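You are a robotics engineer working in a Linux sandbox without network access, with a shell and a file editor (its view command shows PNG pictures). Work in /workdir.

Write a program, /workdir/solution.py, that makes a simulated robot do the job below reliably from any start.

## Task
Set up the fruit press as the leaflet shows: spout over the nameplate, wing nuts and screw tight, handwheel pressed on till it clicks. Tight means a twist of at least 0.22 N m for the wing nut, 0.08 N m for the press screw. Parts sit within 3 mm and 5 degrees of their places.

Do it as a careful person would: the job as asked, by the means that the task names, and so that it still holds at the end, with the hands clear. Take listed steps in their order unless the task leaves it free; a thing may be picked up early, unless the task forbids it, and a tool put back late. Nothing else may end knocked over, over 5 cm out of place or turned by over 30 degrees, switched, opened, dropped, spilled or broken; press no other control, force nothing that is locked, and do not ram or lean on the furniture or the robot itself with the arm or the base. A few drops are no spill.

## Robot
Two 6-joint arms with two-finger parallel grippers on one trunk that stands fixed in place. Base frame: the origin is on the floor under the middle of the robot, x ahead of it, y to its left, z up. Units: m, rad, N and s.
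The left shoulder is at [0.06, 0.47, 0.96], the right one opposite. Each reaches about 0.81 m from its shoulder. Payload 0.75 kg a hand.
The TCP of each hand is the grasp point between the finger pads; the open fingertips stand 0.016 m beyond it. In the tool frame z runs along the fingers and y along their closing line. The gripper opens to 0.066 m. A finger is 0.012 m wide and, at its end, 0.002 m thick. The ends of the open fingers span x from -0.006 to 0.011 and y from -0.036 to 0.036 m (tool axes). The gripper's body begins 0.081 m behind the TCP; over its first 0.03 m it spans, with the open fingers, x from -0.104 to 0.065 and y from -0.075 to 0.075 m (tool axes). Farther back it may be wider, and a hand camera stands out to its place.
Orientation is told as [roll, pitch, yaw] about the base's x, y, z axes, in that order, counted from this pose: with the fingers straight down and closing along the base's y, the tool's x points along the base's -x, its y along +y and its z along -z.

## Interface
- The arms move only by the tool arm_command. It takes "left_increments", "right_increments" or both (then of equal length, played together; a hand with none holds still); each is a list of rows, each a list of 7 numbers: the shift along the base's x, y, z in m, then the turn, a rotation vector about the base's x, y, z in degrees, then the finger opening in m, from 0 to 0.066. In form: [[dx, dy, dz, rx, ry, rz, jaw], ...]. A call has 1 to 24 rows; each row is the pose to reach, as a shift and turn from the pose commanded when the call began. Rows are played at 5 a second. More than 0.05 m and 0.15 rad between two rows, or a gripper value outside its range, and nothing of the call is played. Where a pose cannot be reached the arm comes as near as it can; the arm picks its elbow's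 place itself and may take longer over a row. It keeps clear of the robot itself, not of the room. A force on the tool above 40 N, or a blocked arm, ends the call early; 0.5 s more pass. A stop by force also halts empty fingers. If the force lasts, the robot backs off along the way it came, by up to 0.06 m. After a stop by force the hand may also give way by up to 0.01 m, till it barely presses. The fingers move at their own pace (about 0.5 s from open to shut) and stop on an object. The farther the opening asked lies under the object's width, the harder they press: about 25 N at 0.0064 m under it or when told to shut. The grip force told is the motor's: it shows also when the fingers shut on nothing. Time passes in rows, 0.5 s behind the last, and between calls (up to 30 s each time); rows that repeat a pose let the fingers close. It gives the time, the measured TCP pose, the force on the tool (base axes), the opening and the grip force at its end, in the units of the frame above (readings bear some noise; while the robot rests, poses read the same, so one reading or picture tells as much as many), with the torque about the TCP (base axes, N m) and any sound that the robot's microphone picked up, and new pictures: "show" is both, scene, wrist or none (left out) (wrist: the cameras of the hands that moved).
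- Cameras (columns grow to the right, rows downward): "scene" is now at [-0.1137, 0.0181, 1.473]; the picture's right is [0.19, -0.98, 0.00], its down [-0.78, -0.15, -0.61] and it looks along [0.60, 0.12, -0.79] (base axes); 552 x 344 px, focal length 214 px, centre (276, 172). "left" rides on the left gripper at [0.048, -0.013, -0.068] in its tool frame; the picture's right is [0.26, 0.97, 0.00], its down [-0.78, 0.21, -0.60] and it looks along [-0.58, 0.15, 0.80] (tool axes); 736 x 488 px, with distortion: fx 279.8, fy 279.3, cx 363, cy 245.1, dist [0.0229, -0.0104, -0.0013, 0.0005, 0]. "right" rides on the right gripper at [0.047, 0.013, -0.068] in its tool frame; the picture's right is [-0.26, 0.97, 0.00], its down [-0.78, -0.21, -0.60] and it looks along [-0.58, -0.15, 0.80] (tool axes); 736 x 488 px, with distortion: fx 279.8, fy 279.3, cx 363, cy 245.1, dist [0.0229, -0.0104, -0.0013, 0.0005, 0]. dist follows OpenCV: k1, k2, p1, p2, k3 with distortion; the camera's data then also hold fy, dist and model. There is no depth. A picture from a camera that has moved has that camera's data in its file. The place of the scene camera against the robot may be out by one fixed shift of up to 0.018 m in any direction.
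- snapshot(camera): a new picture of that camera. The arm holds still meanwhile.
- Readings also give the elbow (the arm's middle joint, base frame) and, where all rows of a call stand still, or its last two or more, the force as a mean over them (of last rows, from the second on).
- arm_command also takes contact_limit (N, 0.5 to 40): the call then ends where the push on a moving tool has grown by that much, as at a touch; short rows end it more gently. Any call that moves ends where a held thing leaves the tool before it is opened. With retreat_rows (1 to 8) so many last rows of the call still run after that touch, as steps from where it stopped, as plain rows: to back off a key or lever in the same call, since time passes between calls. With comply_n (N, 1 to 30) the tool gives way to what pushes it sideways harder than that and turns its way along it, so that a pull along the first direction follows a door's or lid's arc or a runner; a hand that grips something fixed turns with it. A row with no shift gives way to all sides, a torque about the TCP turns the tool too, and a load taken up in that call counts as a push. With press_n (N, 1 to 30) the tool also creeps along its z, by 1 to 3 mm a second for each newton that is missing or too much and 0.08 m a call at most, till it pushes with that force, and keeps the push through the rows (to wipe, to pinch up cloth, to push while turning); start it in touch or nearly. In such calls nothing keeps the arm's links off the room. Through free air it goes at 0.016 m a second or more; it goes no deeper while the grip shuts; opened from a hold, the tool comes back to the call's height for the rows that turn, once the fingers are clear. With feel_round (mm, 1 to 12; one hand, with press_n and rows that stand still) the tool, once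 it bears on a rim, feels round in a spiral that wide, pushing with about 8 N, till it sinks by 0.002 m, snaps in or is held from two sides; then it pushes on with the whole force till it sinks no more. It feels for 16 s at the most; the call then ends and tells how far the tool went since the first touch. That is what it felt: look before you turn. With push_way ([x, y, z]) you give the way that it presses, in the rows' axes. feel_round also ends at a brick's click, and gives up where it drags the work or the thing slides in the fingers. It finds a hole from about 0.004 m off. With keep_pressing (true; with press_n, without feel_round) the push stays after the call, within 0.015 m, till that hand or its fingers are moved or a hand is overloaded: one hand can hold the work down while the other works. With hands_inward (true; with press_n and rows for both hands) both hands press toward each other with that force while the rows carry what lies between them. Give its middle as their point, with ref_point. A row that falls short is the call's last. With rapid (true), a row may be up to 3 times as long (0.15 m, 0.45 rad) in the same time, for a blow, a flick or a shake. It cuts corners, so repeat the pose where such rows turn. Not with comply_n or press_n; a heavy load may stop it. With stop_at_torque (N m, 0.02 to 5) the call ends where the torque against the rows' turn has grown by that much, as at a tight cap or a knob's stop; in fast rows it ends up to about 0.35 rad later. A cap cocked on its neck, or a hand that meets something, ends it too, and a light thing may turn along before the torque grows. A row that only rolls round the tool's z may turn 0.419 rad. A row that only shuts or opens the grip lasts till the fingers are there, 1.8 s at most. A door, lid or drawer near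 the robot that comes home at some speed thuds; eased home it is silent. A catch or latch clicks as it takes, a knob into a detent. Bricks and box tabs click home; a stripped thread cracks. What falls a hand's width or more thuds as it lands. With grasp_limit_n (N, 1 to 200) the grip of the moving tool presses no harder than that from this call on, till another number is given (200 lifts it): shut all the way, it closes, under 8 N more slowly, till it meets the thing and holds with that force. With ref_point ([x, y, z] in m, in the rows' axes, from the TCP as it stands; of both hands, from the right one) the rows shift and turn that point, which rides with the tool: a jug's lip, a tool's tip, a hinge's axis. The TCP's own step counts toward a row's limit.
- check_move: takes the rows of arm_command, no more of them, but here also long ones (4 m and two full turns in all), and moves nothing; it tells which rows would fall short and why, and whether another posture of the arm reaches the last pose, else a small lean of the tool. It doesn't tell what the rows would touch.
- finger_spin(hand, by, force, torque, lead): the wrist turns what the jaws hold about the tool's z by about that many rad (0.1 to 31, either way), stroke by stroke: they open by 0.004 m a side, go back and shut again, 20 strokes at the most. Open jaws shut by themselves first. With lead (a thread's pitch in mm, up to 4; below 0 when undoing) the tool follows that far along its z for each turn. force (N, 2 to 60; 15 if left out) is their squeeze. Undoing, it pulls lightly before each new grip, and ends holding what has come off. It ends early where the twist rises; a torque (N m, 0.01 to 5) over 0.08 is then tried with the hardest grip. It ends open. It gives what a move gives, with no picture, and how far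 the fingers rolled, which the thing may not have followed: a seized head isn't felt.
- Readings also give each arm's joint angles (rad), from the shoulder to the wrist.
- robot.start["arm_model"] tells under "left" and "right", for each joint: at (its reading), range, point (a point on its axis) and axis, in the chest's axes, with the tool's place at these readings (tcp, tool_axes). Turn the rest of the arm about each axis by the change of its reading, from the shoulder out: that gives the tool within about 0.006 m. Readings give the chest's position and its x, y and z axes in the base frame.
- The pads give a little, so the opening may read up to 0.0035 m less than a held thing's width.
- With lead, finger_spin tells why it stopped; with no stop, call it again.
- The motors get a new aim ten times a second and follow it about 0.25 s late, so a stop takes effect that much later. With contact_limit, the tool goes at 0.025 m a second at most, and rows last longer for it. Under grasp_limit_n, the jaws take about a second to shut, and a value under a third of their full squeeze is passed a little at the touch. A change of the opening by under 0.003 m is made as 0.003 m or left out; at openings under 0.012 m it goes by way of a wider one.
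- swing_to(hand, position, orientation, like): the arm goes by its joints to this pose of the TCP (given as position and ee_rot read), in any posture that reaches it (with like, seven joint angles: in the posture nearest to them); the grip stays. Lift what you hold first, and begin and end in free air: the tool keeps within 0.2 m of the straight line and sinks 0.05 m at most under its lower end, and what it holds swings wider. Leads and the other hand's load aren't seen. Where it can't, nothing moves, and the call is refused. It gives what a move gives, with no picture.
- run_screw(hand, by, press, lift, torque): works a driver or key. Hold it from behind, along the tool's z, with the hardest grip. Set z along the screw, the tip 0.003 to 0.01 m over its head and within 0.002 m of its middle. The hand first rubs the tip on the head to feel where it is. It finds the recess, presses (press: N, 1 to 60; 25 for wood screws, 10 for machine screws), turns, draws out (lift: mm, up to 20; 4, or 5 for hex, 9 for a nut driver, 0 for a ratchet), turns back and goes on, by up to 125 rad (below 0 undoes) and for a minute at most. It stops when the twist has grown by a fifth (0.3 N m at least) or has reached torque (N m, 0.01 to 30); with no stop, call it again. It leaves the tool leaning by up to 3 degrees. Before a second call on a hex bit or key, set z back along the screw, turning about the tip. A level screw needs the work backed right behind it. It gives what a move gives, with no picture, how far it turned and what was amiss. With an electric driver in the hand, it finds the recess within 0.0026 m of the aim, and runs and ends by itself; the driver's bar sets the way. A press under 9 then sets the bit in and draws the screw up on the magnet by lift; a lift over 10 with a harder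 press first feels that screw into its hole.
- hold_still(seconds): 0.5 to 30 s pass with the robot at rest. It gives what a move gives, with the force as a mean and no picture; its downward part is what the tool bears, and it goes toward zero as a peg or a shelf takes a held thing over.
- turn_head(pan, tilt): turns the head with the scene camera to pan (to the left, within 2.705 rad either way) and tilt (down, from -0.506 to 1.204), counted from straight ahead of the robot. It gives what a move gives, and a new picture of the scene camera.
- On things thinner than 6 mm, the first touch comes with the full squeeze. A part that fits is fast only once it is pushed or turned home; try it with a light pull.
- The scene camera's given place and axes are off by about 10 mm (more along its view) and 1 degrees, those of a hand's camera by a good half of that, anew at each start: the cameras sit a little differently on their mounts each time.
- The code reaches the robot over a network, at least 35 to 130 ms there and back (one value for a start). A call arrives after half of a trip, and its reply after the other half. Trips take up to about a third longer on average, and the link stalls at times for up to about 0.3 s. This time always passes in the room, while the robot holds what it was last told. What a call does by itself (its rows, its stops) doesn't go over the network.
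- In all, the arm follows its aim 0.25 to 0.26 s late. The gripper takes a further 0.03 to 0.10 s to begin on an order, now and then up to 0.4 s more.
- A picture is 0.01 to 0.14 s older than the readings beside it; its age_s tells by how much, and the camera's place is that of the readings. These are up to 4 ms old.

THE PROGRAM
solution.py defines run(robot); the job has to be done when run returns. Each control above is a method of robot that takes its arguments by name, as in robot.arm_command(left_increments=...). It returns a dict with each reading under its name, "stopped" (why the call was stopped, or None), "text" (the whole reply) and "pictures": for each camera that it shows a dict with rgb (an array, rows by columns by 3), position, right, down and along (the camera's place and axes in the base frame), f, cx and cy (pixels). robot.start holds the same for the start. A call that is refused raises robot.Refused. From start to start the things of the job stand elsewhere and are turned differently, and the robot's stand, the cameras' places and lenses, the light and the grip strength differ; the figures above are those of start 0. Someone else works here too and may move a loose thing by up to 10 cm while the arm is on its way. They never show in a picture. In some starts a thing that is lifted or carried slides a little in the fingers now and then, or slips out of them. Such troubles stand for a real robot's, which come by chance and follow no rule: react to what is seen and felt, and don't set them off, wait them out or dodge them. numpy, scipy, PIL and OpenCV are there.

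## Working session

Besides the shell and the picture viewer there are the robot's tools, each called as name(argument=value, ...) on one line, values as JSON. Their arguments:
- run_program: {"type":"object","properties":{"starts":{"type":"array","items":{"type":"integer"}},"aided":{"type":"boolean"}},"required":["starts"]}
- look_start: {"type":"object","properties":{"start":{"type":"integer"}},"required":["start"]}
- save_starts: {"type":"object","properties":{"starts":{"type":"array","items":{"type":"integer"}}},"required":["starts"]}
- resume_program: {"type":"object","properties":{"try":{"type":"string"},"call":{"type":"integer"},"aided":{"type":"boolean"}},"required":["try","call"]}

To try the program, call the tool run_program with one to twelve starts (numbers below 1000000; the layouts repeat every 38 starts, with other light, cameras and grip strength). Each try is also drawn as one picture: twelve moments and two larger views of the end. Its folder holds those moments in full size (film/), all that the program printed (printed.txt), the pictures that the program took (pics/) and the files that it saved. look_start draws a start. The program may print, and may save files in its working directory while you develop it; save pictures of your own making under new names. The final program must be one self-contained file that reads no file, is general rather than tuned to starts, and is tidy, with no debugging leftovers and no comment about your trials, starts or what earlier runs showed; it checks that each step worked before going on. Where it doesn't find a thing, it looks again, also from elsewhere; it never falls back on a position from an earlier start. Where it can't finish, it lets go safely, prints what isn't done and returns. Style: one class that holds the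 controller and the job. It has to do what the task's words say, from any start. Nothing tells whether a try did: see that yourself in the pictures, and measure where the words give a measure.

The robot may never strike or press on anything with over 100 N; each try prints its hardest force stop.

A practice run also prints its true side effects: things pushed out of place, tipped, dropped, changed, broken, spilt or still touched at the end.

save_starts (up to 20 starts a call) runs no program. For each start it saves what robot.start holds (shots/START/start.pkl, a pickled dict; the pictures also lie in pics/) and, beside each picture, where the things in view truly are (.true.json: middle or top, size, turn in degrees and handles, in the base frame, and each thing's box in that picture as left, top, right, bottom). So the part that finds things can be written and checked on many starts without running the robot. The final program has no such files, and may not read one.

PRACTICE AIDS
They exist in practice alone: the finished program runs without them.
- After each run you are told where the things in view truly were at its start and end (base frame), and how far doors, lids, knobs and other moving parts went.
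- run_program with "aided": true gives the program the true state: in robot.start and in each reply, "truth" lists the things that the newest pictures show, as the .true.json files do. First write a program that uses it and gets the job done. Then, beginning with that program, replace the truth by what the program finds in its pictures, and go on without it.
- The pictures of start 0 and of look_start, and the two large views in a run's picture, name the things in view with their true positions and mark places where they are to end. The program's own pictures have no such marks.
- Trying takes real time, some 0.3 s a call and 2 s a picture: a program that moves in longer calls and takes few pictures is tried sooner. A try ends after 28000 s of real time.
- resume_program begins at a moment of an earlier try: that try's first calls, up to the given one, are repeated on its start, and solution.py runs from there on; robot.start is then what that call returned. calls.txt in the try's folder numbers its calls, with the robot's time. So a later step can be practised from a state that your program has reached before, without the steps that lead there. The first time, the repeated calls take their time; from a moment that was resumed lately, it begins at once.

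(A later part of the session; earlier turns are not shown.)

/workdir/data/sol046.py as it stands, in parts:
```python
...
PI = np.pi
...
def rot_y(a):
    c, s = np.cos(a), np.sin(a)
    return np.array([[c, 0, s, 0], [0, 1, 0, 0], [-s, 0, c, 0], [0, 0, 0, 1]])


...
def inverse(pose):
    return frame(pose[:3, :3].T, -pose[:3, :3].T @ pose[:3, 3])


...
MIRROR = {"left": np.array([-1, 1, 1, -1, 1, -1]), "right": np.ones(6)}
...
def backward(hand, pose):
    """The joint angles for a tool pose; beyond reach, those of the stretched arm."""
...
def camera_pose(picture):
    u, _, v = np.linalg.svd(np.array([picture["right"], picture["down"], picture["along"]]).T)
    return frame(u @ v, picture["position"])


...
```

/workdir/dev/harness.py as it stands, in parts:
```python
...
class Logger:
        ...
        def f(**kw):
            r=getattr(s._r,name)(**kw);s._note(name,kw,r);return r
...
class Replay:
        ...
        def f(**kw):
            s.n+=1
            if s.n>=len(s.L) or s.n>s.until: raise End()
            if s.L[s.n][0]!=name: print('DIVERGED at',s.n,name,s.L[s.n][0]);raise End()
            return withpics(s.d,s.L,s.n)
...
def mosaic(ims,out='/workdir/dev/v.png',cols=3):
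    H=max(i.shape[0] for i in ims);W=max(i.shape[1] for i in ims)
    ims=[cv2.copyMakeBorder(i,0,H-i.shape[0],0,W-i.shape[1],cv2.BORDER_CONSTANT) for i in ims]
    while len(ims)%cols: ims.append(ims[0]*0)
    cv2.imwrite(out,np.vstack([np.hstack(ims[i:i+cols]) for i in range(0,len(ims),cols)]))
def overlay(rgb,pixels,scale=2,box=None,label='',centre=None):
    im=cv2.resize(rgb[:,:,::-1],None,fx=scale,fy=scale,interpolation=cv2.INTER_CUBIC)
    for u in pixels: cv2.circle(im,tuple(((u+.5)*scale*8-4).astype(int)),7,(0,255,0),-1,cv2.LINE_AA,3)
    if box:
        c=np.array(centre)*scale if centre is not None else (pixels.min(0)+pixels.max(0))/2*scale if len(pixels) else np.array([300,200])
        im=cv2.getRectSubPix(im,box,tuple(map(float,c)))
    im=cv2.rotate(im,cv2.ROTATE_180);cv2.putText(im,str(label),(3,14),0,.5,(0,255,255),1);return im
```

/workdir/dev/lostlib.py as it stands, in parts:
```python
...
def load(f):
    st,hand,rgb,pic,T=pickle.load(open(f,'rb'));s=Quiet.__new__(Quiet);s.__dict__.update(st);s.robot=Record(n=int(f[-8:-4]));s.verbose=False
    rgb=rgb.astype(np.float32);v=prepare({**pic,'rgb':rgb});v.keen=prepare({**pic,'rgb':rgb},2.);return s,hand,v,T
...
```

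run_program(starts=[1012,1013,1014,1015,1016,1017,1018,1019,1020,1021,1022,1023], aided=false)

```text
start 1012: the program ran to its end; ended at 1708 s after 1021 calls; force stops 0; side effects: none; picture: runs/046_start1012/film.png
truly, at the start (base frame, m): press base middle [0.594, -0.063, 0.833], turned 174.0 degrees; juice pan middle [0.518, 0.184, 0.752], turned 85.0 degrees; slatted basket middle [0.653, -0.243, 0.775], turned -88.0 degrees; apple pulp bag middle [0.602, -0.37, 0.77], turned 6.0 degrees; pressing plate middle [0.512, 0.363, 0.763], turned 70.0 degrees; thrust block middle [0.384, 0.379, 0.753], turned 112.0 degrees; press beam middle [0.388, -0.046, 0.752], turned -71.0 degrees; wing nut middle [0.351, 0.184, 0.75], turned 110.0 degrees; wing nut middle [0.553, -0.513, 0.75], turned -60.0 degrees; press screw middle [0.444, -0.488, 0.751], turned 128.0 degrees; handwheel middle [0.387, -0.316, 0.75], turned -132.0 degrees; screw holder middle [0.496, -0.275, 0.765], turned -90.0 degrees
truly, at the end (base frame, m): press base middle [0.387, -0.054, 0.833], turned 97.0 degrees; juice pan middle [0.403, -0.053, 0.782], turned 97.0 degrees; slatted basket middle [0.388, -0.053, 0.809], turned -82.0 degrees; apple pulp bag middle [0.387, -0.054, 0.804], turned 31.0 degrees; pressing plate middle [0.387, -0.054, 0.839], turned -127.0 degrees; thrust block middle [0.387, -0.053, 0.865], turned 133.0 degrees; press beam middle [0.387, -0.053, 0.902], turned -83.0 degrees; wing nut middle [0.375, 0.045, 0.916], turned 113.0 degrees; wing nut middle [0.399, -0.153, 0.916], turned 23.0 degrees; press screw middle [0.387, -0.053, 0.913], turned -65.0 degrees; handwheel middle [0.387, -0.053, 0.944], turned -107.0 degrees; screw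 holder middle [0.496, -0.275, 0.765], turned -90.0 degrees
tighten the nut2: the nut2 is not on its thread
The fruit press is set up.

start 1013: the program ran to its end; ended at 1465 s after 907 calls; force stops 0; side effects: none; picture: runs/046_start1013/film.png
truly, at the start (base frame, m): press base middle [0.425, -0.075, 0.833], turned -95.0 degrees; juice pan middle [0.485, 0.218, 0.752], turned -99.0 degrees; slatted basket middle [0.496, -0.316, 0.775], turned -65.0 degrees; apple pulp bag middle [0.305, -0.56, 0.77], turned -78.0 degrees; pressing plate middle [0.295, 0.404, 0.763], turned -40.0 degrees; thrust block middle [0.339, 0.179, 0.753], turned -141.0 degrees; press beam middle [0.246, -0.101, 0.752], turned -113.0 degrees; wing nut middle [0.227, 0.085, 0.75], turned -32.0 degrees; wing nut middle [0.559, -0.082, 0.75], turned 126.0 degrees; press screw middle [0.282, -0.401, 0.751], turned 75.0 degrees; handwheel middle [0.264, -0.282, 0.75], turned -110.0 degrees; screw holder middle [0.346, -0.375, 0.765], turned -90.0 degrees; juice pitcher middle [0.752, -0.521, 0.815], turned -70.0 degrees; fruit press leaflet middle [0.717, -0.073, 0.873], turned -93.0 degrees
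truly, at the end (base frame, m): press base middle [0.408, -0.042, 0.833], turned -102.0 degrees; juice pan middle [0.395, -0.039, 0.782], turned -102.0 degrees; slatted basket middle [0.408, -0.042, 0.809], turned -32.0 degrees; apple pulp bag middle [0.41, -0.042, 0.804], turned -42.0 degrees; pressing plate middle [0.409, -0.042, 0.839], turned 136.0 degrees; thrust block middle [0.409, -0.042, 0.865], turned 160.0 degrees; press beam middle [0.408, -0.042, 0.902], turned 77.0 degrees; wing nut middle [0.43, 0.055, 0.916], turned -176.0 degrees; wing nut middle [0.387, -0.14, 0.916], turned -158.0 degrees; handwheel middle [0.408, -0.042, 0.944], turned 148.0 degrees; screw holder middle [0.346, -0.375, 0.765], turned -90.0 degrees
put on the bag: the bag does not sit in its place
The fruit press is set up.

start 1014: the program ran to its end; ended at 1584 s after 1071 calls; force stops 0; side effects: none; picture: runs/046_start1014/film.png
truly, at the start (base frame, m): press base middle [0.448, 0.144, 0.833], turned -82.0 degrees; juice pan middle [0.498, 0.398, 0.752], turned -96.0 degrees; slatted basket middle [0.527, -0.097, 0.775], turned -140.0 degrees; apple pulp bag middle [0.592, -0.257, 0.77], turned -1.0 degrees; pressing plate middle [0.312, 0.559, 0.763], turned -74.0 degrees; thrust block middle [0.329, 0.378, 0.753], turned -101.0 degrees; press beam middle [0.302, 0.21, 0.752], turned -87.0 degrees; wing nut middle [0.52, 0.554, 0.75], turned -124.0 degrees; wing nut middle [0.467, -0.329, 0.75], turned -61.0 degrees; press screw middle [0.27, -0.007, 0.751], turned -155.0 degrees; handwheel middle [0.402, -0.085, 0.75], turned -77.0 degrees; screw holder middle [0.396, -0.175, 0.765], turned -90.0 degrees; fruit press leaflet middle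 [0.779, 0.132, 0.873], turned -94.0 degrees
truly, at the end (base frame, m): press base middle [0.325, -0.02, 0.833], turned -94.0 degrees; juice pan middle [0.311, -0.019, 0.782], turned -94.0 degrees; slatted basket middle [0.325, -0.02, 0.809], turned -83.0 degrees; pressing plate middle [0.325, -0.02, 0.839], turned -155.0 degrees; thrust block middle [0.325, -0.02, 0.865], turned -152.0 degrees; press beam middle [0.325, -0.02, 0.902], turned 86.0 degrees; wing nut middle [0.332, 0.08, 0.916], turned 117.0 degrees; wing nut middle [0.317, -0.12, 0.916], turned 42.0 degrees; press screw middle [0.325, -0.02, 0.913], turned 146.0 degrees; handwheel middle [0.325, -0.02, 0.944], turned -66.0 degrees; screw holder middle [0.398, -0.196, 0.765], turned -91.0 degrees
put on the pan: the press is not where it was
put on the pan: the pan is not held as it should be
The fruit press is set up.

start 1015: the program ran to its end; ended at 1523 s after 969 calls; force stops 0; side effects: none; picture: runs/046_start1015/film.png
truly, at the start (base frame, m): press base middle [0.498, -0.095, 0.833], turned -68.0 degrees; juice pan middle [0.554, 0.183, 0.752], turned -91.0 degrees; slatted basket middle [0.516, -0.366, 0.775], turned -167.0 degrees; apple pulp bag middle [0.655, -0.456, 0.77], turned 36.0 degrees; pressing plate middle [0.394, 0.305, 0.763], turned 104.0 degrees; thrust block middle [0.321, -0.004, 0.753], turned 142.0 degrees; press beam middle [0.305, -0.314, 0.752], turned 79.0 degrees; wing nut middle [0.233, -0.09, 0.75], turned 139.0 degrees; wing nut middle [0.47, -0.52, 0.75], turned 4.0 degrees; press screw middle [0.376, -0.581, 0.751], turned -151.0 degrees; handwheel middle [0.375, -0.498, 0.75], turned -148.0 degrees; screw holder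 middle [0.396, -0.375, 0.765], turned -90.0 degrees
truly, at the end (base frame, m): press base middle [0.401, -0.06, 0.833], turned -69.0 degrees; juice pan middle [0.387, -0.065, 0.782], turned -68.0 degrees; slatted basket middle [0.401, -0.06, 0.809], turned -100.0 degrees; apple pulp bag middle [0.401, -0.059, 0.804], turned 90.0 degrees; pressing plate middle [0.401, -0.06, 0.839], turned -56.0 degrees; thrust block middle [0.401, -0.06, 0.865], turned 2.0 degrees; press beam middle [0.4, -0.059, 0.902], turned 111.0 degrees; wing nut middle [0.364, 0.033, 0.916], turned 27.0 degrees; handwheel middle [0.4, -0.059, 0.944], turned -94.0 degrees; screw holder middle [0.396, -0.375, 0.765], turned -90.0 degrees
The fruit press is set up.

start 1016: the program ran to its end; ended at 1576 s after 1035 calls; force stops 0; side effects: none; picture: runs/046_start1016/film.png
truly, at the start (base frame, m): press base middle [0.443, 0.124, 0.833], turned 178.0 degrees; juice pan middle [0.411, 0.36, 0.752], turned 35.0 degrees; slatted basket middle [0.462, -0.113, 0.775], turned 38.0 degrees; apple pulp bag middle [0.554, -0.322, 0.77], turned -123.0 degrees; pressing plate middle [0.362, 0.542, 0.763], turned 75.0 degrees; thrust block middle [0.256, 0.411, 0.753], turned -97.0 degrees; press beam middle [0.257, 0.178, 0.752], turned -92.0 degrees; wing nut middle [0.241, 0.015, 0.75], turned -112.0 degrees; wing nut middle [0.296, 0.0, 0.75], turned -74.0 degrees; press screw middle [0.236, -0.064, 0.751], turned -17.0 degrees; handwheel middle [0.281, -0.395, 0.75], turned -80.0 degrees; screw holder middle [0.346, -0.225, 0.765], turned -90.0 degrees; fruit press leaflet middle [0.72, 0.121, 0.873], turned -89.0 degrees
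truly, at the end (base frame, m): press base middle [0.401, -0.055, 0.833], turned 119.0 degrees; juice pan middle [0.415, -0.047, 0.782], turned 119.0 degrees; slatted basket middle [0.4, -0.056, 0.809], turned 95.0 degrees; apple pulp bag middle [0.4, -0.056, 0.804], turned -92.0 degrees; pressing plate middle [0.401, -0.055, 0.839], turned -124.0 degrees; thrust block middle [0.402, -0.055, 0.865], turned -22.0 degrees; press beam middle [0.401, -0.055, 0.902], turned -61.0 degrees; wing nut middle [0.449, -0.143, 0.916], turned 22.0 degrees; wing nut middle [0.353, 0.032, 0.916], turned -123.0 degrees; press screw middle [0.401, -0.055, 0.913], turned -136.0 degrees; handwheel middle [0.401, -0.055, 0.944], turned -155.0 degrees; screw holder middle [0.346, -0.225, 0.765], turned -90.0 degrees
The fruit press is set up.

start 1017: the program ran to its end; ended at 1694 s after 1088 calls; force stops 0; side effects: none; picture: runs/046_start1017/film.png
truly, at the start (base frame, m): press base middle [0.568, -0.079, 0.833], turned -93.0 degrees; juice pan middle [0.548, 0.244, 0.752], turned -167.0 degrees; slatted basket middle [0.599, -0.322, 0.775], turned -105.0 degrees; apple pulp bag middle [0.74, -0.415, 0.77], turned -36.0 degrees; pressing plate middle [0.483, 0.417, 0.763], turned 88.0 degrees; thrust block middle [0.369, 0.296, 0.753], turned 30.0 degrees; press beam middle [0.384, -0.085, 0.752], turned 69.0 degrees; wing nut middle [0.467, 0.086, 0.75], turned 173.0 degrees; wing nut middle [0.701, -0.203, 0.75], turned -56.0 degrees; press screw middle [0.385, -0.266, 0.751], turned -99.0 degrees; handwheel middle [0.402, -0.418, 0.75], turned -28.0 degrees; screw holder middle [0.496, -0.325, 0.765], turned -90.0 degrees
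truly, at the end (base frame, m): press base middle [0.349, -0.103, 0.833], turned -75.0 degrees; juice pan middle [0.335, -0.105, 0.782], turned -76.0 degrees; slatted basket middle [0.35, -0.103, 0.809], turned 3.0 degrees; pressing plate middle [0.349, -0.102, 0.839], turned -95.0 degrees; thrust block middle [0.35, -0.102, 0.865], turned -154.0 degrees; press beam middle [0.35, -0.103, 0.902], turned 105.0 degrees; wing nut middle [0.324, -0.006, 0.916], turned 108.0 degrees; wing nut middle [0.374, -0.199, 0.916], turned 19.0 degrees; press screw middle [0.35, -0.103, 0.913], turned 120.0 degrees; handwheel middle [0.35, -0.103, 0.944], turned 24.0 degrees; screw holder middle [0.496, -0.325, 0.765], turned -90.0 degrees
put on the pan: the press is not where it was
put on the basket: the basket is not held as it should be
The fruit press is set up.

start 1018: the program ran to its end; ended at 1592 s after 1021 calls; force stops 0; side effects: none; picture: runs/046_start1018/film.png
truly, at the start (base frame, m): press base middle [0.553, 0.021, 0.833], turned -88.0 degrees; juice pan middle [0.592, 0.275, 0.752], turned -91.0 degrees; slatted basket middle [0.556, -0.245, 0.775], turned -177.0 degrees; apple pulp bag middle [0.603, -0.374, 0.77], turned -109.0 degrees; pressing plate middle [0.546, 0.445, 0.763], turned 122.0 degrees; thrust block middle [0.414, 0.303, 0.753], turned -46.0 degrees; press beam middle [0.363, 0.025, 0.752], turned 68.0 degrees; wing nut middle [0.319, 0.2, 0.75], turned 100.0 degrees; wing nut middle [0.317, -0.307, 0.75], turned -135.0 degrees; press screw middle [0.635, -0.152, 0.751], turned 90.0 degrees; handwheel middle [0.348, -0.409, 0.75], turned -29.0 degrees; screw holder middle [0.446, -0.275, 0.765], turned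 -90.0 degrees
truly, at the end (base frame, m): press base middle [0.365, -0.031, 0.833], turned -88.0 degrees; juice pan middle [0.35, -0.031, 0.782], turned -88.0 degrees; slatted basket middle [0.365, -0.032, 0.809], turned -128.0 degrees; pressing plate middle [0.365, -0.031, 0.839], turned 46.0 degrees; thrust block middle [0.365, -0.032, 0.865], turned -105.0 degrees; press beam middle [0.364, -0.031, 0.902], turned 92.0 degrees; wing nut middle [0.361, 0.069, 0.916], turned 108.0 degrees; wing nut middle [0.369, -0.131, 0.916], turned -157.0 degrees; handwheel middle [0.364, -0.031, 0.944], turned 16.0 degrees; screw holder middle [0.446, -0.275, 0.765], turned -90.0 degrees
draw the base within reach: there is no way to carry the screw
put on the beam: the hand was stopped
The fruit press is set up.

start 1019: the program ran to its end; ended at 1442 s after 944 calls; force stops 0; side effects: none; picture: runs/046_start1019/film.png
truly, at the start (base frame, m): press base middle [0.534, -0.059, 0.833], turned 90.0 degrees; juice pan middle [0.557, 0.226, 0.752], turned -155.0 degrees; slatted basket middle [0.558, -0.32, 0.775], turned -113.0 degrees; apple pulp bag middle [0.591, -0.47, 0.77], turned 64.0 degrees; pressing plate middle [0.365, 0.378, 0.763], turned 81.0 degrees; thrust block middle [0.397, 0.244, 0.753], turned 85.0 degrees; press beam middle [0.338, -0.093, 0.752], turned -84.0 degrees; wing nut middle [0.337, 0.152, 0.75], turned 96.0 degrees; wing nut middle [0.358, -0.309, 0.75], turned -154.0 degrees; press screw middle [0.419, -0.235, 0.751], turned -155.0 degrees; handwheel middle [0.466, -0.489, 0.75], turned -163.0 degrees; screw holder middle [0.446, -0.325, 0.765], turned -90.0 degrees
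truly, at the end (base frame, m): press base middle [0.392, -0.057, 0.833], turned 89.0 degrees; juice pan middle [0.407, -0.058, 0.782], turned 88.0 degrees; slatted basket middle [0.393, -0.057, 0.809], turned -70.0 degrees; apple pulp bag middle [0.392, -0.057, 0.804], turned 89.0 degrees; pressing plate middle [0.392, -0.057, 0.839], turned -121.0 degrees; thrust block middle [0.392, -0.057, 0.865], turned 111.0 degrees; press beam middle [0.392, -0.057, 0.902], turned -91.0 degrees; wing nut middle [0.395, 0.043, 0.916], turned -60.0 degrees; wing nut middle [0.39, -0.157, 0.916], turned -152.0 degrees; press screw middle [0.392, -0.057, 0.913], turned -165.0 degrees; handwheel middle [0.392, -0.057, 0.944], turned -109.0 degrees; screw holder middle [0.446, -0.325, 0.765], turned -90.0 degrees
The fruit press is set up.

start 1020: the program ran to its end; ended at 1384 s after 893 calls; force stops 0; side effects: none; picture: runs/046_start1020/film.png
truly, at the start (base frame, m): press base middle [0.486, -0.018, 0.833], turned -146.0 degrees; juice pan middle [0.517, 0.256, 0.752], turned -126.0 degrees; slatted basket middle [0.54, -0.305, 0.775], turned 73.0 degrees; apple pulp bag middle [0.548, -0.447, 0.77], turned -42.0 degrees; pressing plate middle [0.312, 0.347, 0.763], turned 74.0 degrees; thrust block middle [0.352, 0.218, 0.753], turned 9.0 degrees; press beam middle [0.266, 0.02, 0.752], turned 109.0 degrees; wing nut middle [0.408, 0.421, 0.75], turned -129.0 degrees; wing nut middle [0.322, -0.251, 0.75], turned 173.0 degrees; press screw middle [0.317, -0.35, 0.751], turned 68.0 degrees; handwheel middle [0.434, -0.442, 0.75], turned -125.0 degrees; screw holder middle [0.396, -0.325, 0.765], turned -90.0 degrees; fruit press leaflet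 middle [0.779, 0.016, 0.873], turned -90.0 degrees
truly, at the end (base frame, m): press base middle [0.389, -0.051, 0.833], turned -90.0 degrees; juice pan middle [0.375, -0.051, 0.782], turned -90.0 degrees; slatted basket middle [0.389, -0.051, 0.809], turned 123.0 degrees; pressing plate middle [0.39, -0.05, 0.839], turned -116.0 degrees; thrust block middle [0.39, -0.05, 0.865], turned 40.0 degrees; press beam middle [0.39, -0.051, 0.902], turned -90.0 degrees; wing nut middle [0.389, 0.049, 0.916], turned 121.0 degrees; wing nut middle [0.389, -0.151, 0.916], turned -164.0 degrees; press screw middle [0.39, -0.051, 0.913], turned -121.0 degrees; handwheel middle [0.39, -0.051, 0.944], turned -66.0 degrees; screw holder middle [0.396, -0.325, 0.765], turned -90.0 degrees
The fruit press is set up.

start 1021: the program ran to its end; ended at 1515 s after 985 calls; force stops 0; side effects: none; picture: runs/046_start1021/film.png
truly, at the start (base frame, m): press base middle [0.501, -0.027, 0.833], turned 81.0 degrees; juice pan middle [0.507, 0.261, 0.752], turned 171.0 degrees; slatted basket middle [0.644, -0.374, 0.775], turned 123.0 degrees; apple pulp bag middle [0.655, -0.509, 0.77], turned 173.0 degrees; pressing plate middle [0.483, 0.431, 0.763], turned -32.0 degrees; thrust block middle [0.368, 0.299, 0.753], turned -66.0 degrees; press beam middle [0.319, -0.042, 0.752], turned -94.0 degrees; wing nut middle [0.347, 0.218, 0.75], turned -32.0 degrees; wing nut middle [0.559, -0.229, 0.75], turned 81.0 degrees; press screw middle [0.358, -0.462, 0.751], turned -171.0 degrees; handwheel middle [0.325, -0.321, 0.75], turned 154.0 degrees; screw holder middle [0.446, -0.325, 0.765], turned -90.0 degrees; fruit press leaflet middle [0.736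, 0.028, 0.873], turned -92.0 degrees
truly, at the end (base frame, m): press base middle [0.383, -0.054, 0.833], turned 95.0 degrees; juice pan middle [0.398, -0.053, 0.782], turned 94.0 degrees; slatted basket middle [0.384, -0.054, 0.809], turned -140.0 degrees; apple pulp bag middle [0.383, -0.054, 0.804], turned -142.0 degrees; pressing plate middle [0.382, -0.053, 0.839], turned 134.0 degrees; thrust block middle [0.382, -0.054, 0.865], turned -149.0 degrees; press beam middle [0.384, -0.053, 0.902], turned -85.0 degrees; wing nut middle [0.375, 0.045, 0.916], turned -68.0 degrees; wing nut middle [0.391, -0.154, 0.916], turned 35.0 degrees; press screw middle [0.384, -0.053, 0.913], turned 172.0 degrees; handwheel middle [0.384, -0.053, 0.944], turned 172.0 degrees; screw holder middle [0.446, -0.325, 0.765], turned -90.0 degrees
put on the nut1: the hand was stopped
put on the nut1: the hand was stopped
The fruit press is set up.

start 1022: the program ran to its end; ended at 1493 s after 922 calls; force stops 0; side effects: none; picture: runs/046_start1022/film.png
truly, at the start (base frame, m): press base middle [0.48, 0.065, 0.833], turned -83.0 degrees; juice pan middle [0.518, 0.337, 0.752], turned -98.0 degrees; slatted basket middle [0.625, -0.308, 0.775], turned 2.0 degrees; apple pulp bag middle [0.355, -0.187, 0.77], turned 159.0 degrees; pressing plate middle [0.526, 0.498, 0.763], turned -104.0 degrees; thrust block middle [0.321, 0.34, 0.753], turned 144.0 degrees; press beam middle [0.328, 0.142, 0.752], turned -87.0 degrees; wing nut middle [0.352, 0.424, 0.75], turned 161.0 degrees; wing nut middle [0.611, -0.116, 0.75], turned 11.0 degrees; press screw middle [0.322, -0.053, 0.751], turned -103.0 degrees; handwheel middle [0.505, -0.335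, 0.75], turned -51.0 degrees; screw holder middle [0.446, -0.225, 0.765], turned -90.0 degrees
truly, at the end (base frame, m): press base middle [0.366, 0.027, 0.833], turned -93.0 degrees; juice pan middle [0.352, 0.027, 0.782], turned -93.0 degrees; slatted basket middle [0.366, 0.027, 0.809], turned 57.0 degrees; pressing plate middle [0.367, 0.027, 0.839], turned -157.0 degrees; thrust block middle [0.366, 0.027, 0.865], turned 127.0 degrees; press beam middle [0.367, 0.026, 0.902], turned -93.0 degrees; wing nut middle [0.372, 0.127, 0.916], turned 118.0 degrees; wing nut middle [0.361, -0.073, 0.916], turned 129.0 degrees; press screw middle [0.367, 0.026, 0.913], turned 132.0 degrees; handwheel middle [0.367, 0.026, 0.944], turned -36.0 degrees; screw holder middle [0.446, -0.225, 0.765], turned -90.0 degrees
draw the base within reach: the arm was stopped on its way
The fruit press is set up.

start 1023: the program ran to its end; ended at 601 s after 292 calls; force stops 0; side effects: none; picture: runs/046_start1023/film.png
truly, at the start (base frame, m): press base middle [0.508, 0.02, 0.833], turned -95.0 degrees; juice pan middle [0.584, 0.268, 0.752], turned 174.0 degrees; slatted basket middle [0.6, -0.239, 0.775], turned 174.0 degrees; apple pulp bag middle [0.526, -0.389, 0.77], turned -43.0 degrees; pressing plate middle [0.331, 0.412, 0.763], turned -179.0 degrees; thrust block middle [0.48, 0.487, 0.753], turned -103.0 degrees; press beam middle [0.35, 0.077, 0.752], turned -109.0 degrees; wing nut middle [0.405, 0.319, 0.75], turned -82.0 degrees; wing nut middle [0.417, -0.399, 0.75], turned 26.0 degrees; press screw middle [0.309, -0.362, 0.751], turned 172.0 degrees; handwheel middle [0.355, -0.196, 0.75], turned -166.0 degrees;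 screw holder middle [0.446, -0.275, 0.765], turned -90.0 degrees
truly, at the end (base frame, m): press base middle [0.508, 0.02, 0.833], turned -95.0 degrees; juice pan middle [0.584, 0.268, 0.752], turned 174.0 degrees; slatted basket middle [0.6, -0.239, 0.775], turned 174.0 degrees; apple pulp bag middle [0.526, -0.389, 0.77], turned -43.0 degrees; pressing plate middle [0.331, 0.412, 0.763], turned -179.0 degrees; thrust block middle [0.48, 0.487, 0.753], turned -103.0 degrees; press beam middle [0.35, 0.077, 0.752], turned -109.0 degrees; wing nut middle [0.405, 0.319, 0.75], turned -82.0 degrees; wing nut middle [0.417, -0.399, 0.75], turned 26.0 degrees; press screw middle [0.309, -0.362, 0.751], turned 172.0 degrees; handwheel middle [0.355, -0.196, 0.75], turned -166.0 degrees; screw holder middle [0.446, -0.275, 0.765], turned -90.0 degrees
find the parts: not found: plate
find the parts: not found: plate
find the parts: not found: plate
find the parts: not found: plate
find the parts: not found: plate
find the parts: not found: plate
Not done: find the parts; draw the base within reach; find the nameplate; put on the pan; put on the basket; put on the bag; put on the plate; put on the block; put on the beam; put on the nut1; tighten the nut1; put on the nut2; tighten the nut2; put on the screw; tighten the screw; put on the wheel; press the handwheel home
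```

```bash
cd /workdir/runs/046_start1023; ls; ls pics | head -20; ls pics | wc -l; cat pics/$(ls pics | grep json | sed -n 5p) | head -40
```

```text
calls.txt
film
film.png
pics
printed.txt
solution.py
000_left.json
000_left.png
000_right.json
000_right.png
000_scene.json
000_scene.png
005_left.json
005_left.png
008_left.json
008_left.png
011_left.json
011_left.png
014_left.json
014_left.png
017_left.json
017_left.png
020_left.json
020_left.png
024_right.json
024_right.png
260
{"position": [0.3679, 0.1331, 1.1063], "right": [0.0079, 0.9987, -0.052], "down": [0.6694, 0.0334, 0.7422], "along": [0.7429, -0.0407, -0.6683], "f": 279.8, "cx": 363.0, "cy": 245.1, "fy": 279.3, "dist": [0.0229, -0.0104, -0.0013, 0.0005, 0], "model": "radial", "age_s": 0.047}
```

View /workdir/runs/046_start1023/film.png

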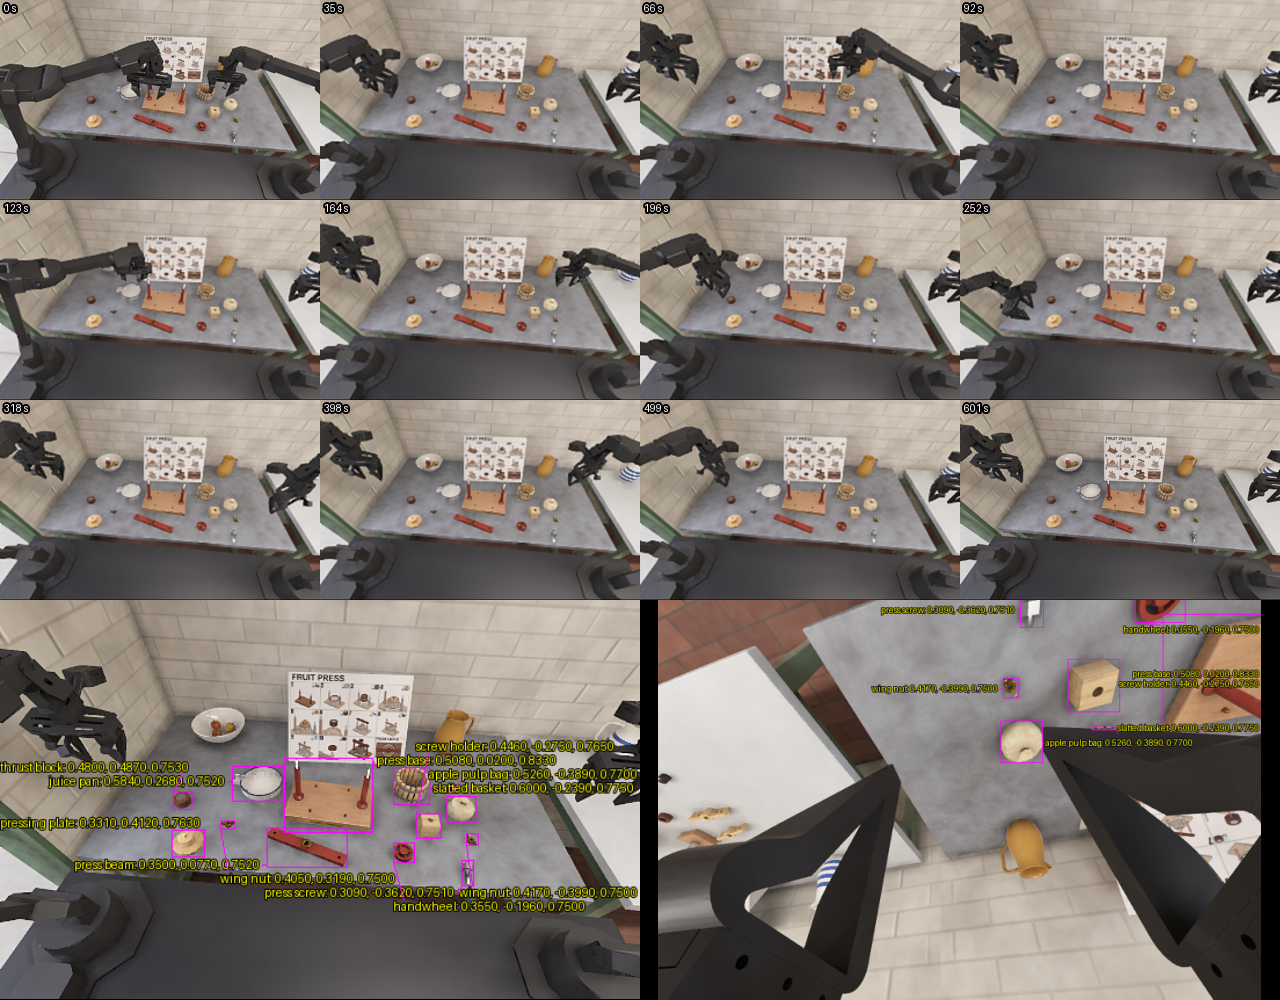

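```bash
cd /workdir/dev; cat ../src/c_cam.py; sed -n 150,190p ../src/b_parts.py; cat lostlib.py | head -40
```

```text
# ---------------------------------------------------------------- pictures


def camera_pose(picture):
    u, _, v = np.linalg.svd(np.array([picture["right"], picture["down"], picture["along"]]).T)
    return frame(u @ v, picture["position"])


def prepare(picture, gain=1.0):
    """A picture as brightness and two colour contrasts, with its lens."""
    rgb = np.asarray(picture["rgb"], np.float32)
    r, g, b = cv2.split(rgb * gain)
    tones = cv2.GaussianBlur(cv2.merge([(r + g + b) / 3, (r - g) * 1.2, ((r + g) / 2 - b) * 1.2]), (0, 0), 0.6)
    smooth = cv2.GaussianBlur(tones, (0, 0), 1.0)
    gx, gy = cv2.Sobel(smooth, -1, 1, 0) / 8, cv2.Sobel(smooth, -1, 0, 1) / 8
    xx, xy, yy = (gx * gx).sum(2), (gx * gy).sum(2), (gy * gy).sum(2)
    return Record(rgb=rgb, tones=tones, anchored=False, grain=np.dstack([xx - yy, 2 * xy]) / (xx + yy + 16)[..., None],
                  slope=np.sqrt(xx + yy), focal=np.array([picture["f"], picture["fy"]]),
                  centre=np.array([picture["cx"], picture["cy"]]), lens=np.array(picture["dist"], float))


def suited(view, name):
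    """The picture as it suits a part: the bright steel of the screw has only faint edges."""
    return view.keen if name == "screw" else view


def blurred(view, name, blur):
    """The picture with its grain blurred, the more so the larger the part that is sought."""
    grain = cv2.GaussianBlur(suited(view, name).grain, (0, 0), blur + 10 * PARTS[name].radius)
    return Record(**{**vars(view), "grain": grain})


def project(view, points):
    depth = np.maximum(points[..., 2], 1e-4)
    x, y, k = points[..., 0] / depth, points[..., 1] / depth, view.lens
    r = np.minimum(x * x + y * y, 3.0)
    gain = 1 + r * (k[0] + r * (k[1] + r * k[4]))
    return np.stack([x * gain + 2 * k[2] * x * y + k[3] * (r + 2 * x * x),
                     y * gain + k[2] * (r + 2 * y * y) + 2 * k[3] * x * y], -1) * view.focal + view.centre


def rays(view, pixels):
    matrix = np.array([[view.focal[0], 0, view.centre[0]], [0, view.focal[1], view.centre[1]], [0, 0, 1]])
    flat = cv2.undistortPoints(np.array(pixels, float).reshape(-1, 1, 2), matrix, view.lens).reshape(-1, 2)
    return np.c_[flat, np.ones(len(flat))]


def sample(image, pixels, border=cv2.BORDER_REPLICATE):
    return cv2.remap(image, pixels.astype(np.float32), None, cv2.INTER_LINEAR, borderMode=border)


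def commonest(colours):
    """The middle one of the colours that have the commonest hue."""
    hues = np.diff(np.log(colours + 1))
    tree = cKDTree(hues)
    return np.median(colours[max(tree.query_ball_point(hues[::len(hues) // 200 + 1], 0.04), key=len)], 0)


def in_sight(view, points):
    """Which points, given in the camera's frame, lie within the picture."""
    pixels = project(view, points)
    return (points[..., 2] > 0.01) & ((pixels > 3) & (pixels < np.array(view.rgb.shape[1::-1]) - 4)).all(-1)


def visible_edges(view, shape, pose, others=()):
    """Indices, points, pixels and normals of the edges that show; poses are in the camera's frame."""
    eye = inverse(pose)[:3, 3]
    edges = contour(shape, eye)
    index = np.flatnonzero(np.isfinite(edges[:, 0]))
    index = index[in_sight(view, apply(pose, edges[index, :3]))]
    index = index[~hidden(shape, edges[index, :3], eye, -0.0002)]
    for other, other_pose in others:
        back = inverse(other_pose)
        index = index[~hidden(other, apply(back @ pose, edges[index, :3]), back[:3, 3], 0.0007)]
    points = edges[index, :3]
    pixels = project(view, apply(pose, points))
    along = project(view, apply(pose, points + edges[index, 3:] * 1e-4)) - pixels
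    along /= np.linalg.norm(along, axis=1, keepdims=True) + 1e-12
    return index, points, pixels, along[:, ::-1] * [-1, 1]


def nearest_edges(view, pixels, normals, reach):
    """For each pixel, how far along its normal the likeliest edge lies, and how much to trust it."""
    steps = np.arange(-reach - 1, reach + 1.01, 0.5)
    spots = pixels[:, None] + steps[:, None] * normals[:, None]
    profile = sum(sample(view.tones, spots + k * normals[:, None, ::-1] * [1, -1]) for k in (-1, 0, 1)) / 3
    slope = np.linalg.norm(profile[:, 2:] - profile[:, :-2], axis=2)
    middle, steps = slope[:, 1:-1], steps[2:-2]
    peak = (middle >= slope[:, :-2]) & (middle > slope[:, 2:])
    best = (peak * np.minimum(middle, 20 + 0.2 * middle) * np.exp(-((steps / reach) ** 2))).argmax(1)
    row = np.arange(len(best))
    a, b, c = slope[row, best], slope[row, best + 1], slope[row, best + 2]
    found = peak[row, best]
    return steps[best] + found * 0.25 * (a - c) / np.minimum(a - 2 * b + c, -1e-6), found * np.clip((b - 2) / 6, 0, 1)


def edge_rates(view, pose, points, normals):
    """How each edge point moves along its normal as the shape steps in its own frame."""
    seen = apply(pose, points)
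    pixels = project(view, seen)
    rate = np.stack([((project(view, seen + 1e-5 * axis) - pixels) * normals).sum(1) for axis in pose[:3, :3].T], 1)
    return pixels, np.c_[rate, np.cross(points, rate)] / 1e-5


def agreement(view, pixels, normals):
    """How well the picture's grain runs along an outline, for each of its placings."""
    nx, ny = normals.T
    return (sample(view.grain, pixels, cv2.BORDER_CONSTANT) * np.c_[nx * nx - ny * ny, 2 * nx * ny]).sum(2).mean(1)


def fit_edges(view, shape, pose, prior, information, others=(), reaches=(6, 4, 3, 2, 2)):
    """Draws the shape onto the picture's edges; gives its pose, how well it matches and how sure that is."""
    for reach in reaches:
        index, points, pixels, normals = visible_edges(view, shape, pose, others)
        if len(points) < 12:
            return Record(pose=pose, score=0.0, count=0, share=0.0, likeness=0.0)
        gap, trust = nearest_edges(view, pixels, normals, reach)
        targets = pixels + gap[:, None] * normals
        for width in (0.5, 0.3, 0.22, 0.22):
            pixels, rates = edge_rates(view, pose, points, normals)
            miss = ((targets - pixels) * normals).sum(1)
            weight = trust / (1 + (miss / (width * reach)) ** 2) ** 2
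            total = (rates.T * weight) @ rates + information
            pose = pose @ step(np.linalg.solve(total, (rates.T * weight) @ miss - information @ between(prior, pose)))
    slack = 0.4 * reach * np.maximum(1, 0.15 / apply(pose, points)[:, 2])
    eye = inverse(pose)[:3, 3]
    edges = contour(shape, eye)[:, :3]
    whole = np.sum(~hidden(shape, edges[np.isfinite(edges[:, 0])], eye, -0.0002))
    return Record(pose=pose, information=total, score=np.mean(trust * (np.abs(miss) < slack)), count=len(points),
                  share=len(points) / whole, likeness=agreement(view, pixels[None], normals)[0])


def best_steps(view, shape, pose, spread, others=()):
    """Lets swarms of small steps within the spread find where the shape's edges meet the picture's; the best first."""
    _, points, pixels, normals = (part[::2] for part in visible_edges(view, shape, pose, others))
    if len(points) < 12:
        return []
    scale, (nx, ny) = np.linalg.cholesky(spread), normals.T[..., None]
    rates = edge_rates(view, pose, points, normals)[1] @ scale
    offsets = np.arange(-64, 65)
    spots = pixels[:, None] + offsets[:, None] * normals[:, None]
    slope, grain = sample(view.slope, spots, cv2.BORDER_CONSTANT), sample(view.grain, spots)
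    edges = (slope == cv2.dilate(slope, np.ones((1, 3)))) * np.clip(slope / 3, 0, 1)
    edges *= np.maximum(grain[..., 0] * (nx * nx - ny * ny) + grain[..., 1] * 2 * nx * ny, 0)
    chance = np.random.default_rng(0)
    swarms = chance.normal(0, 1.3, (8, 10, 6))
    for stride in np.geomspace(0.8, 0.06, 12):
        swarms = swarms.repeat(8, 1) + chance.normal(0, stride, (8, 80, 6))
        blur = np.maximum(0.5 * stride * np.linalg.norm(rates, axis=1), 1.0)[:, None]
        near = np.max([np.roll(edges, k, 1) * np.exp(-0.5 * (k / blur) ** 2) for k in range(-12, 13)], 0)
        merit = near[np.arange(len(near)), np.clip(swarms @ rates.T + 64.5, 0, 128).astype(int)].mean(2)
        merit -= 0.002 * (swarms**2).sum(2)
        swarms = np.take_along_axis(swarms, np.argsort(-merit)[:, :10, None], 1)
    return [pose @ step(scale @ swarms[k, 0]) for k in np.argsort(-merit.max(1))[:2]]


def best_shift(view, shape, pose, radius, others=()):
    """Slides the shape's outline over the picture; gives the pose at which it matches best, and how well."""
    _, _, pixels, normals = visible_edges(view, shape, pose, others)
    if len(pixels) < 12:
        return pose, 0.0
    thin = max(1, len(pixels) // 150)
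    shifts = np.mgrid[-radius:radius + 1:2, -radius:radius + 1:2].reshape(2, -1).T
    match = agreement(view, pixels[::thin] + shifts[:, None], normals[::thin])
    a, b = rays(view, [pixels.mean(0), pixels.mean(0) + shifts[match.argmax()]])
    return step(np.r_[0, 0, 0, np.cross(unit(a), unit(b))]) @ pose, float(match.max())


def fit_part(view, name, prior, spread, others, thorough=True):
    """Fits a part within the spread about a pose; a thorough fit tries more starts where the first leaves doubt."""
    def fit_from(start, reaches):
        fit = fit_edges(view, shape, start, prior, information, others, np.maximum(reaches, 2 * PARTS[name].rough))
        fit.surprise = np.sqrt(between(prior, fit.pose) @ information @ between(prior, fit.pose))
        return fit

    view, shape, information = suited(view, name), PARTS[name].shape, np.linalg.inv(spread)
    blur = 280 * np.sqrt(np.linalg.eigvalsh(spread[:3, :3])[-1]) / np.linalg.norm(prior[:3, 3])
    start = best_shift(view, shape, prior, int(min(3 * blur, 70)), others)[0] if blur > 1.5 else prior
    best = fit_from(start, (10, 8, 6, 4, 3, 2, 2) if blur > 8 else (5, 4, 3, 2, 2))
    for again in (False, True):
        if thorough and (0.45 < best.score < 0.72 if again else best.score < 0.9):
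            starts = best_steps(view, shape, best.pose if again else prior, spread, others)
            best = max([best] + [fit_from(start, (4, 3, 2, 2)) for start in starts], key=lambda fit: fit.score - 0.015 * fit.surprise)
    return best


    return apply(pose, PARTS[name].shape.corners)[:, 2].min() > TABLE + 0.02


def nearest_rest(name, pose):
    return min([PARTS[name].rest] + PARTS[name].falls, key=lambda rest: abs(tilt_of(rest) - tilt_of(pose)))


def level(name, pose):
    return abs(tilt_of(pose) - tilt_of(nearest_rest(name, pose))) < 0.1


def toppled(name, pose):
    return nearest_rest(name, pose) is not PARTS[name].rest


LYING = at(z=0.0108) @ rot_y(np.radians(79)) @ at(z=-0.032)
NUT_GRASPS = grasp(6, 4.5, (36, 30)) + grasp(13, 8, (58, 52), turn=PI / 2, drawback=1.0) + righting(13, 5, (58, 52))
NUT_GRASPS += [way for skew in (-0.45, 0.45) for way in grasp(6, 4.5, (46, 36), skew=skew, drawback=1.2)]
SCREW_GRASPS = [way for turn in (0, PI) for skew in (0, -0.6, 0.6)
                for way in grasp(45.8, 6, (46 + 25 * abs(skew), 40), 0, turn, skew, 2 * abs(skew), LYING)]
PAN_GRASPS = [way for turn in np.radians(np.arange(-150, 151, 15)) if abs(wrap(turn - PI / 4, PI / 2)) > 0.1
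              for side, way_round in ((67.4, 0), (-67.4, PI)) for way in grasp(16, 8, (20, 14), side, turn + way_round)[::2]]
BEAM_GRASPS = grasp(9, 6, (50, 42)) + grasp(9, 6, (40, 40), drawback=0.3)
BEAM_GRASPS += [way for turn in np.radians([45, 70, 90, 110, 135]) for way in grasp(19, 2.5, (42, 38), 0, turn, drawback=0.9)[8:]]
BASKET_GRASPS = grasp(58, 12, (26, 18), 47.5) + grasp(58, 12, (26, 18), -47.5)
BLOCK_GRASPS = grasp(14, 8, (66, 60)) + righting(12, 6, (66, 66))
WHEEL_GRASPS = grasp(8, 6, (66, 66)) + righting(9.5, 6, (66, 66))
PARTS = {
    "base": part(base_shape(), (0.08, 0.09, 0.085), 1.48, PI),
    "pan": part(pan_shape(), (0.43, 0.005, 0.016), 1.38, 2 * PI, 29.6, 13, PAN_GRASPS),
    "basket": part(basket_shape(), (-0.2, 0.05, 0.07), 1.22, 0, 33.1, 11, BASKET_GRASPS, pattern=basket_pattern()),
    "plate": part(plate_shape(), (0.2, 0.06, 0.095), 1.4, 0, 76.5, 30, grasp(25, 7, (58, 50))),
    "block": part(block_shape(), (-0.35, 0.14, 0.05), 1.6, 0, 112, 12, BLOCK_GRASPS, falls=(90, 180)),
    "beam": part(beam_shape(), (-0.35, 0.28, 0.045), 1.65, PI, 149.7, 37, BEAM_GRASPS),
    "holder": part(holder_shape(), (0.25, 0.04, 0.078), 1.6, PI / 2),
    "bag": part(bag_shape(), (0.3, 0.02, 0.06), 1.52, 0, 33.1, 70, grasp(51, 6, (42, 30)), 7, rough=3),
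    "wheel": part(wheel_shape(), (-0.5, 0.27, 0.04), 1.6, 0, 194.3, 14, WHEEL_GRASPS, 2.5, falls=(90, 180)),
    "nut1": part(nut_shape(), (-0.6, 0.1, 0.15), 1.38, PI, 165.5, 21, NUT_GRASPS, 7.7, falls=(90, 180)),
    "nut2": part(nut_shape(), (-0.6, 0.1, 0.15), 1.38, PI, 165.5, 21, NUT_GRASPS, 7.7, falls=(90, 180)),
    "screw": part(screw_shape(), (-0.1, 0.007, 0.009), 1.0, 2 * PI, 141.6, 35, SCREW_GRASPS, 9.4, rest=LYING),
}
import sys;sys.path.insert(0,'/workdir/dev')
from core import *
def load(f):
    st,hand,rgb,pic,T=pickle.load(open(f,'rb'));s=Quiet.__new__(Quiet);s.__dict__.update(st);s.robot=Record(n=int(f[-8:-4]));s.verbose=False
    rgb=rgb.astype(np.float32);v=prepare({**pic,'rgb':rgb});v.keen=prepare({**pic,'rgb':rgb},2.);return s,hand,v,T
def files(tag,lo=0,hi=9999): return [f for f in sorted(glob.glob(f'/workdir/data/lost/{tag}_*.pkl')) if lo<=int(f[-8:-4])<=hi]
CASES=[('305',202,'basket'),('314',273,'basket'),('323',199,'basket'),('317',179,'basket'),('329',129,'basket'),('307',255,'bag'),('320',387,'block'),('304',734,'nut2'),('312',837,'nut1'),('310',285,'bag'),('326',277,'bag')]
def shown(v):
    im=v.rgb*(110/v.rgb.mean());return np.clip(im,0,255).astype(np.uint8)
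```

```bash
cd /workdir/dev; cat > t51.py <<'E'
from core import *
import json
d='/workdir/runs/046_start1023/pics/'
fs=sorted(glob.glob(d+'*_left.png'))[1:10]
mosaic([overlay(cv2.imread(f)[:,:,::-1],[],.6,None,f[-12:]) for f in fs])
E
python3 t51.py
```

```text
(no output)
```

View /workdir/dev/v.png

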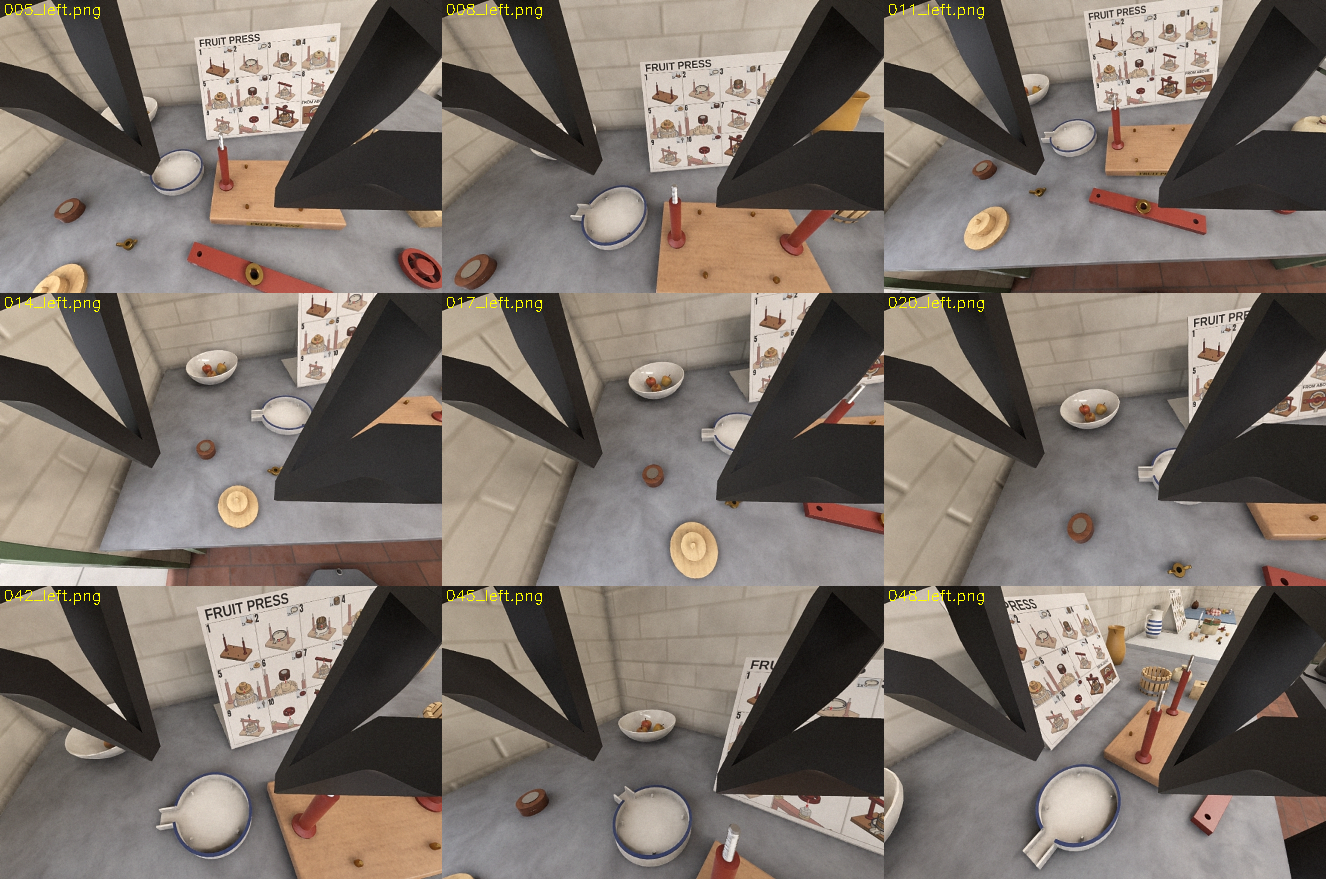

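```bash
cd /workdir/dev; cat > picrun.py <<'E'
"offline: feeds the pictures of an unlogged try to the finder"
from core import *
import json
def picture(f):
    p=json.load(open(f[:-3]+'json'));p['rgb']=cv2.imread(f)[:,:,::-1].copy();return p
def fake(run,s0):
    d=glob.glob(f'/workdir/runs/{run}*')[0]+'/pics/'
    return d
LENS={'left':([0.048,-0.013,-0.068],[0.26,0.97,0],[-0.78,0.21,-0.60],[-0.58,0.15,0.80])}
class Pics:
    Refused=RuntimeError
    def __init__(s,start):
        s.start=start;s.n=0
    def snapshot(s,camera): return {'pictures':{camera:s.pic},'text':''}
def reading_for(s,hand,pic):
    T=camera_pose(pic)@inverse(s.lens[hand]);q=backward(hand,T)*MIRROR[hand]
    s.reading={**s.reading,hand+'_position':T[:3,3],hand+'_ee_rot':Rotation.from_matrix((T@rot_y(PI))[:3,:3]).as_euler('xyz'),hand+'_joint angles':np.insert(q,2,0)}
def feed(run,start,upto=10**9,cls=Quiet):
    st=pickle.load(open(f'/workdir/shots/{start}/start.pkl','rb'));r=Pics(st);s=cls(r)
    d=glob.glob(f'/workdir/runs/{run}_start{start}')[0]+'/pics/'
    for f in sorted(glob.glob(d+'*t.png'),key=lambda f:int(os.path.basename(f).split('_')[0]))[2:]:
        n,hand=os.path.basename(f)[:-4].split('_');r.n=int(n)
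        if r.n>upto: break
        r.pic=picture(f);reading_for(s,hand,r.pic);yield s,hand
E
ls ../shots | tr '\n' ' '
```

```text
0 1 10 11 12 13 14 15 16 17 18 19 2 20 21 22 23 24 25 26 27 28 29 3 30 31 32 33 34 35 36 37 38 39 4 5 6 7 8 9 
```

save_starts(starts=[1023])

```text
shots/1023: start.pkl, pics/000_scene.true.json, pics/000_right.true.json, pics/000_left.true.json
```

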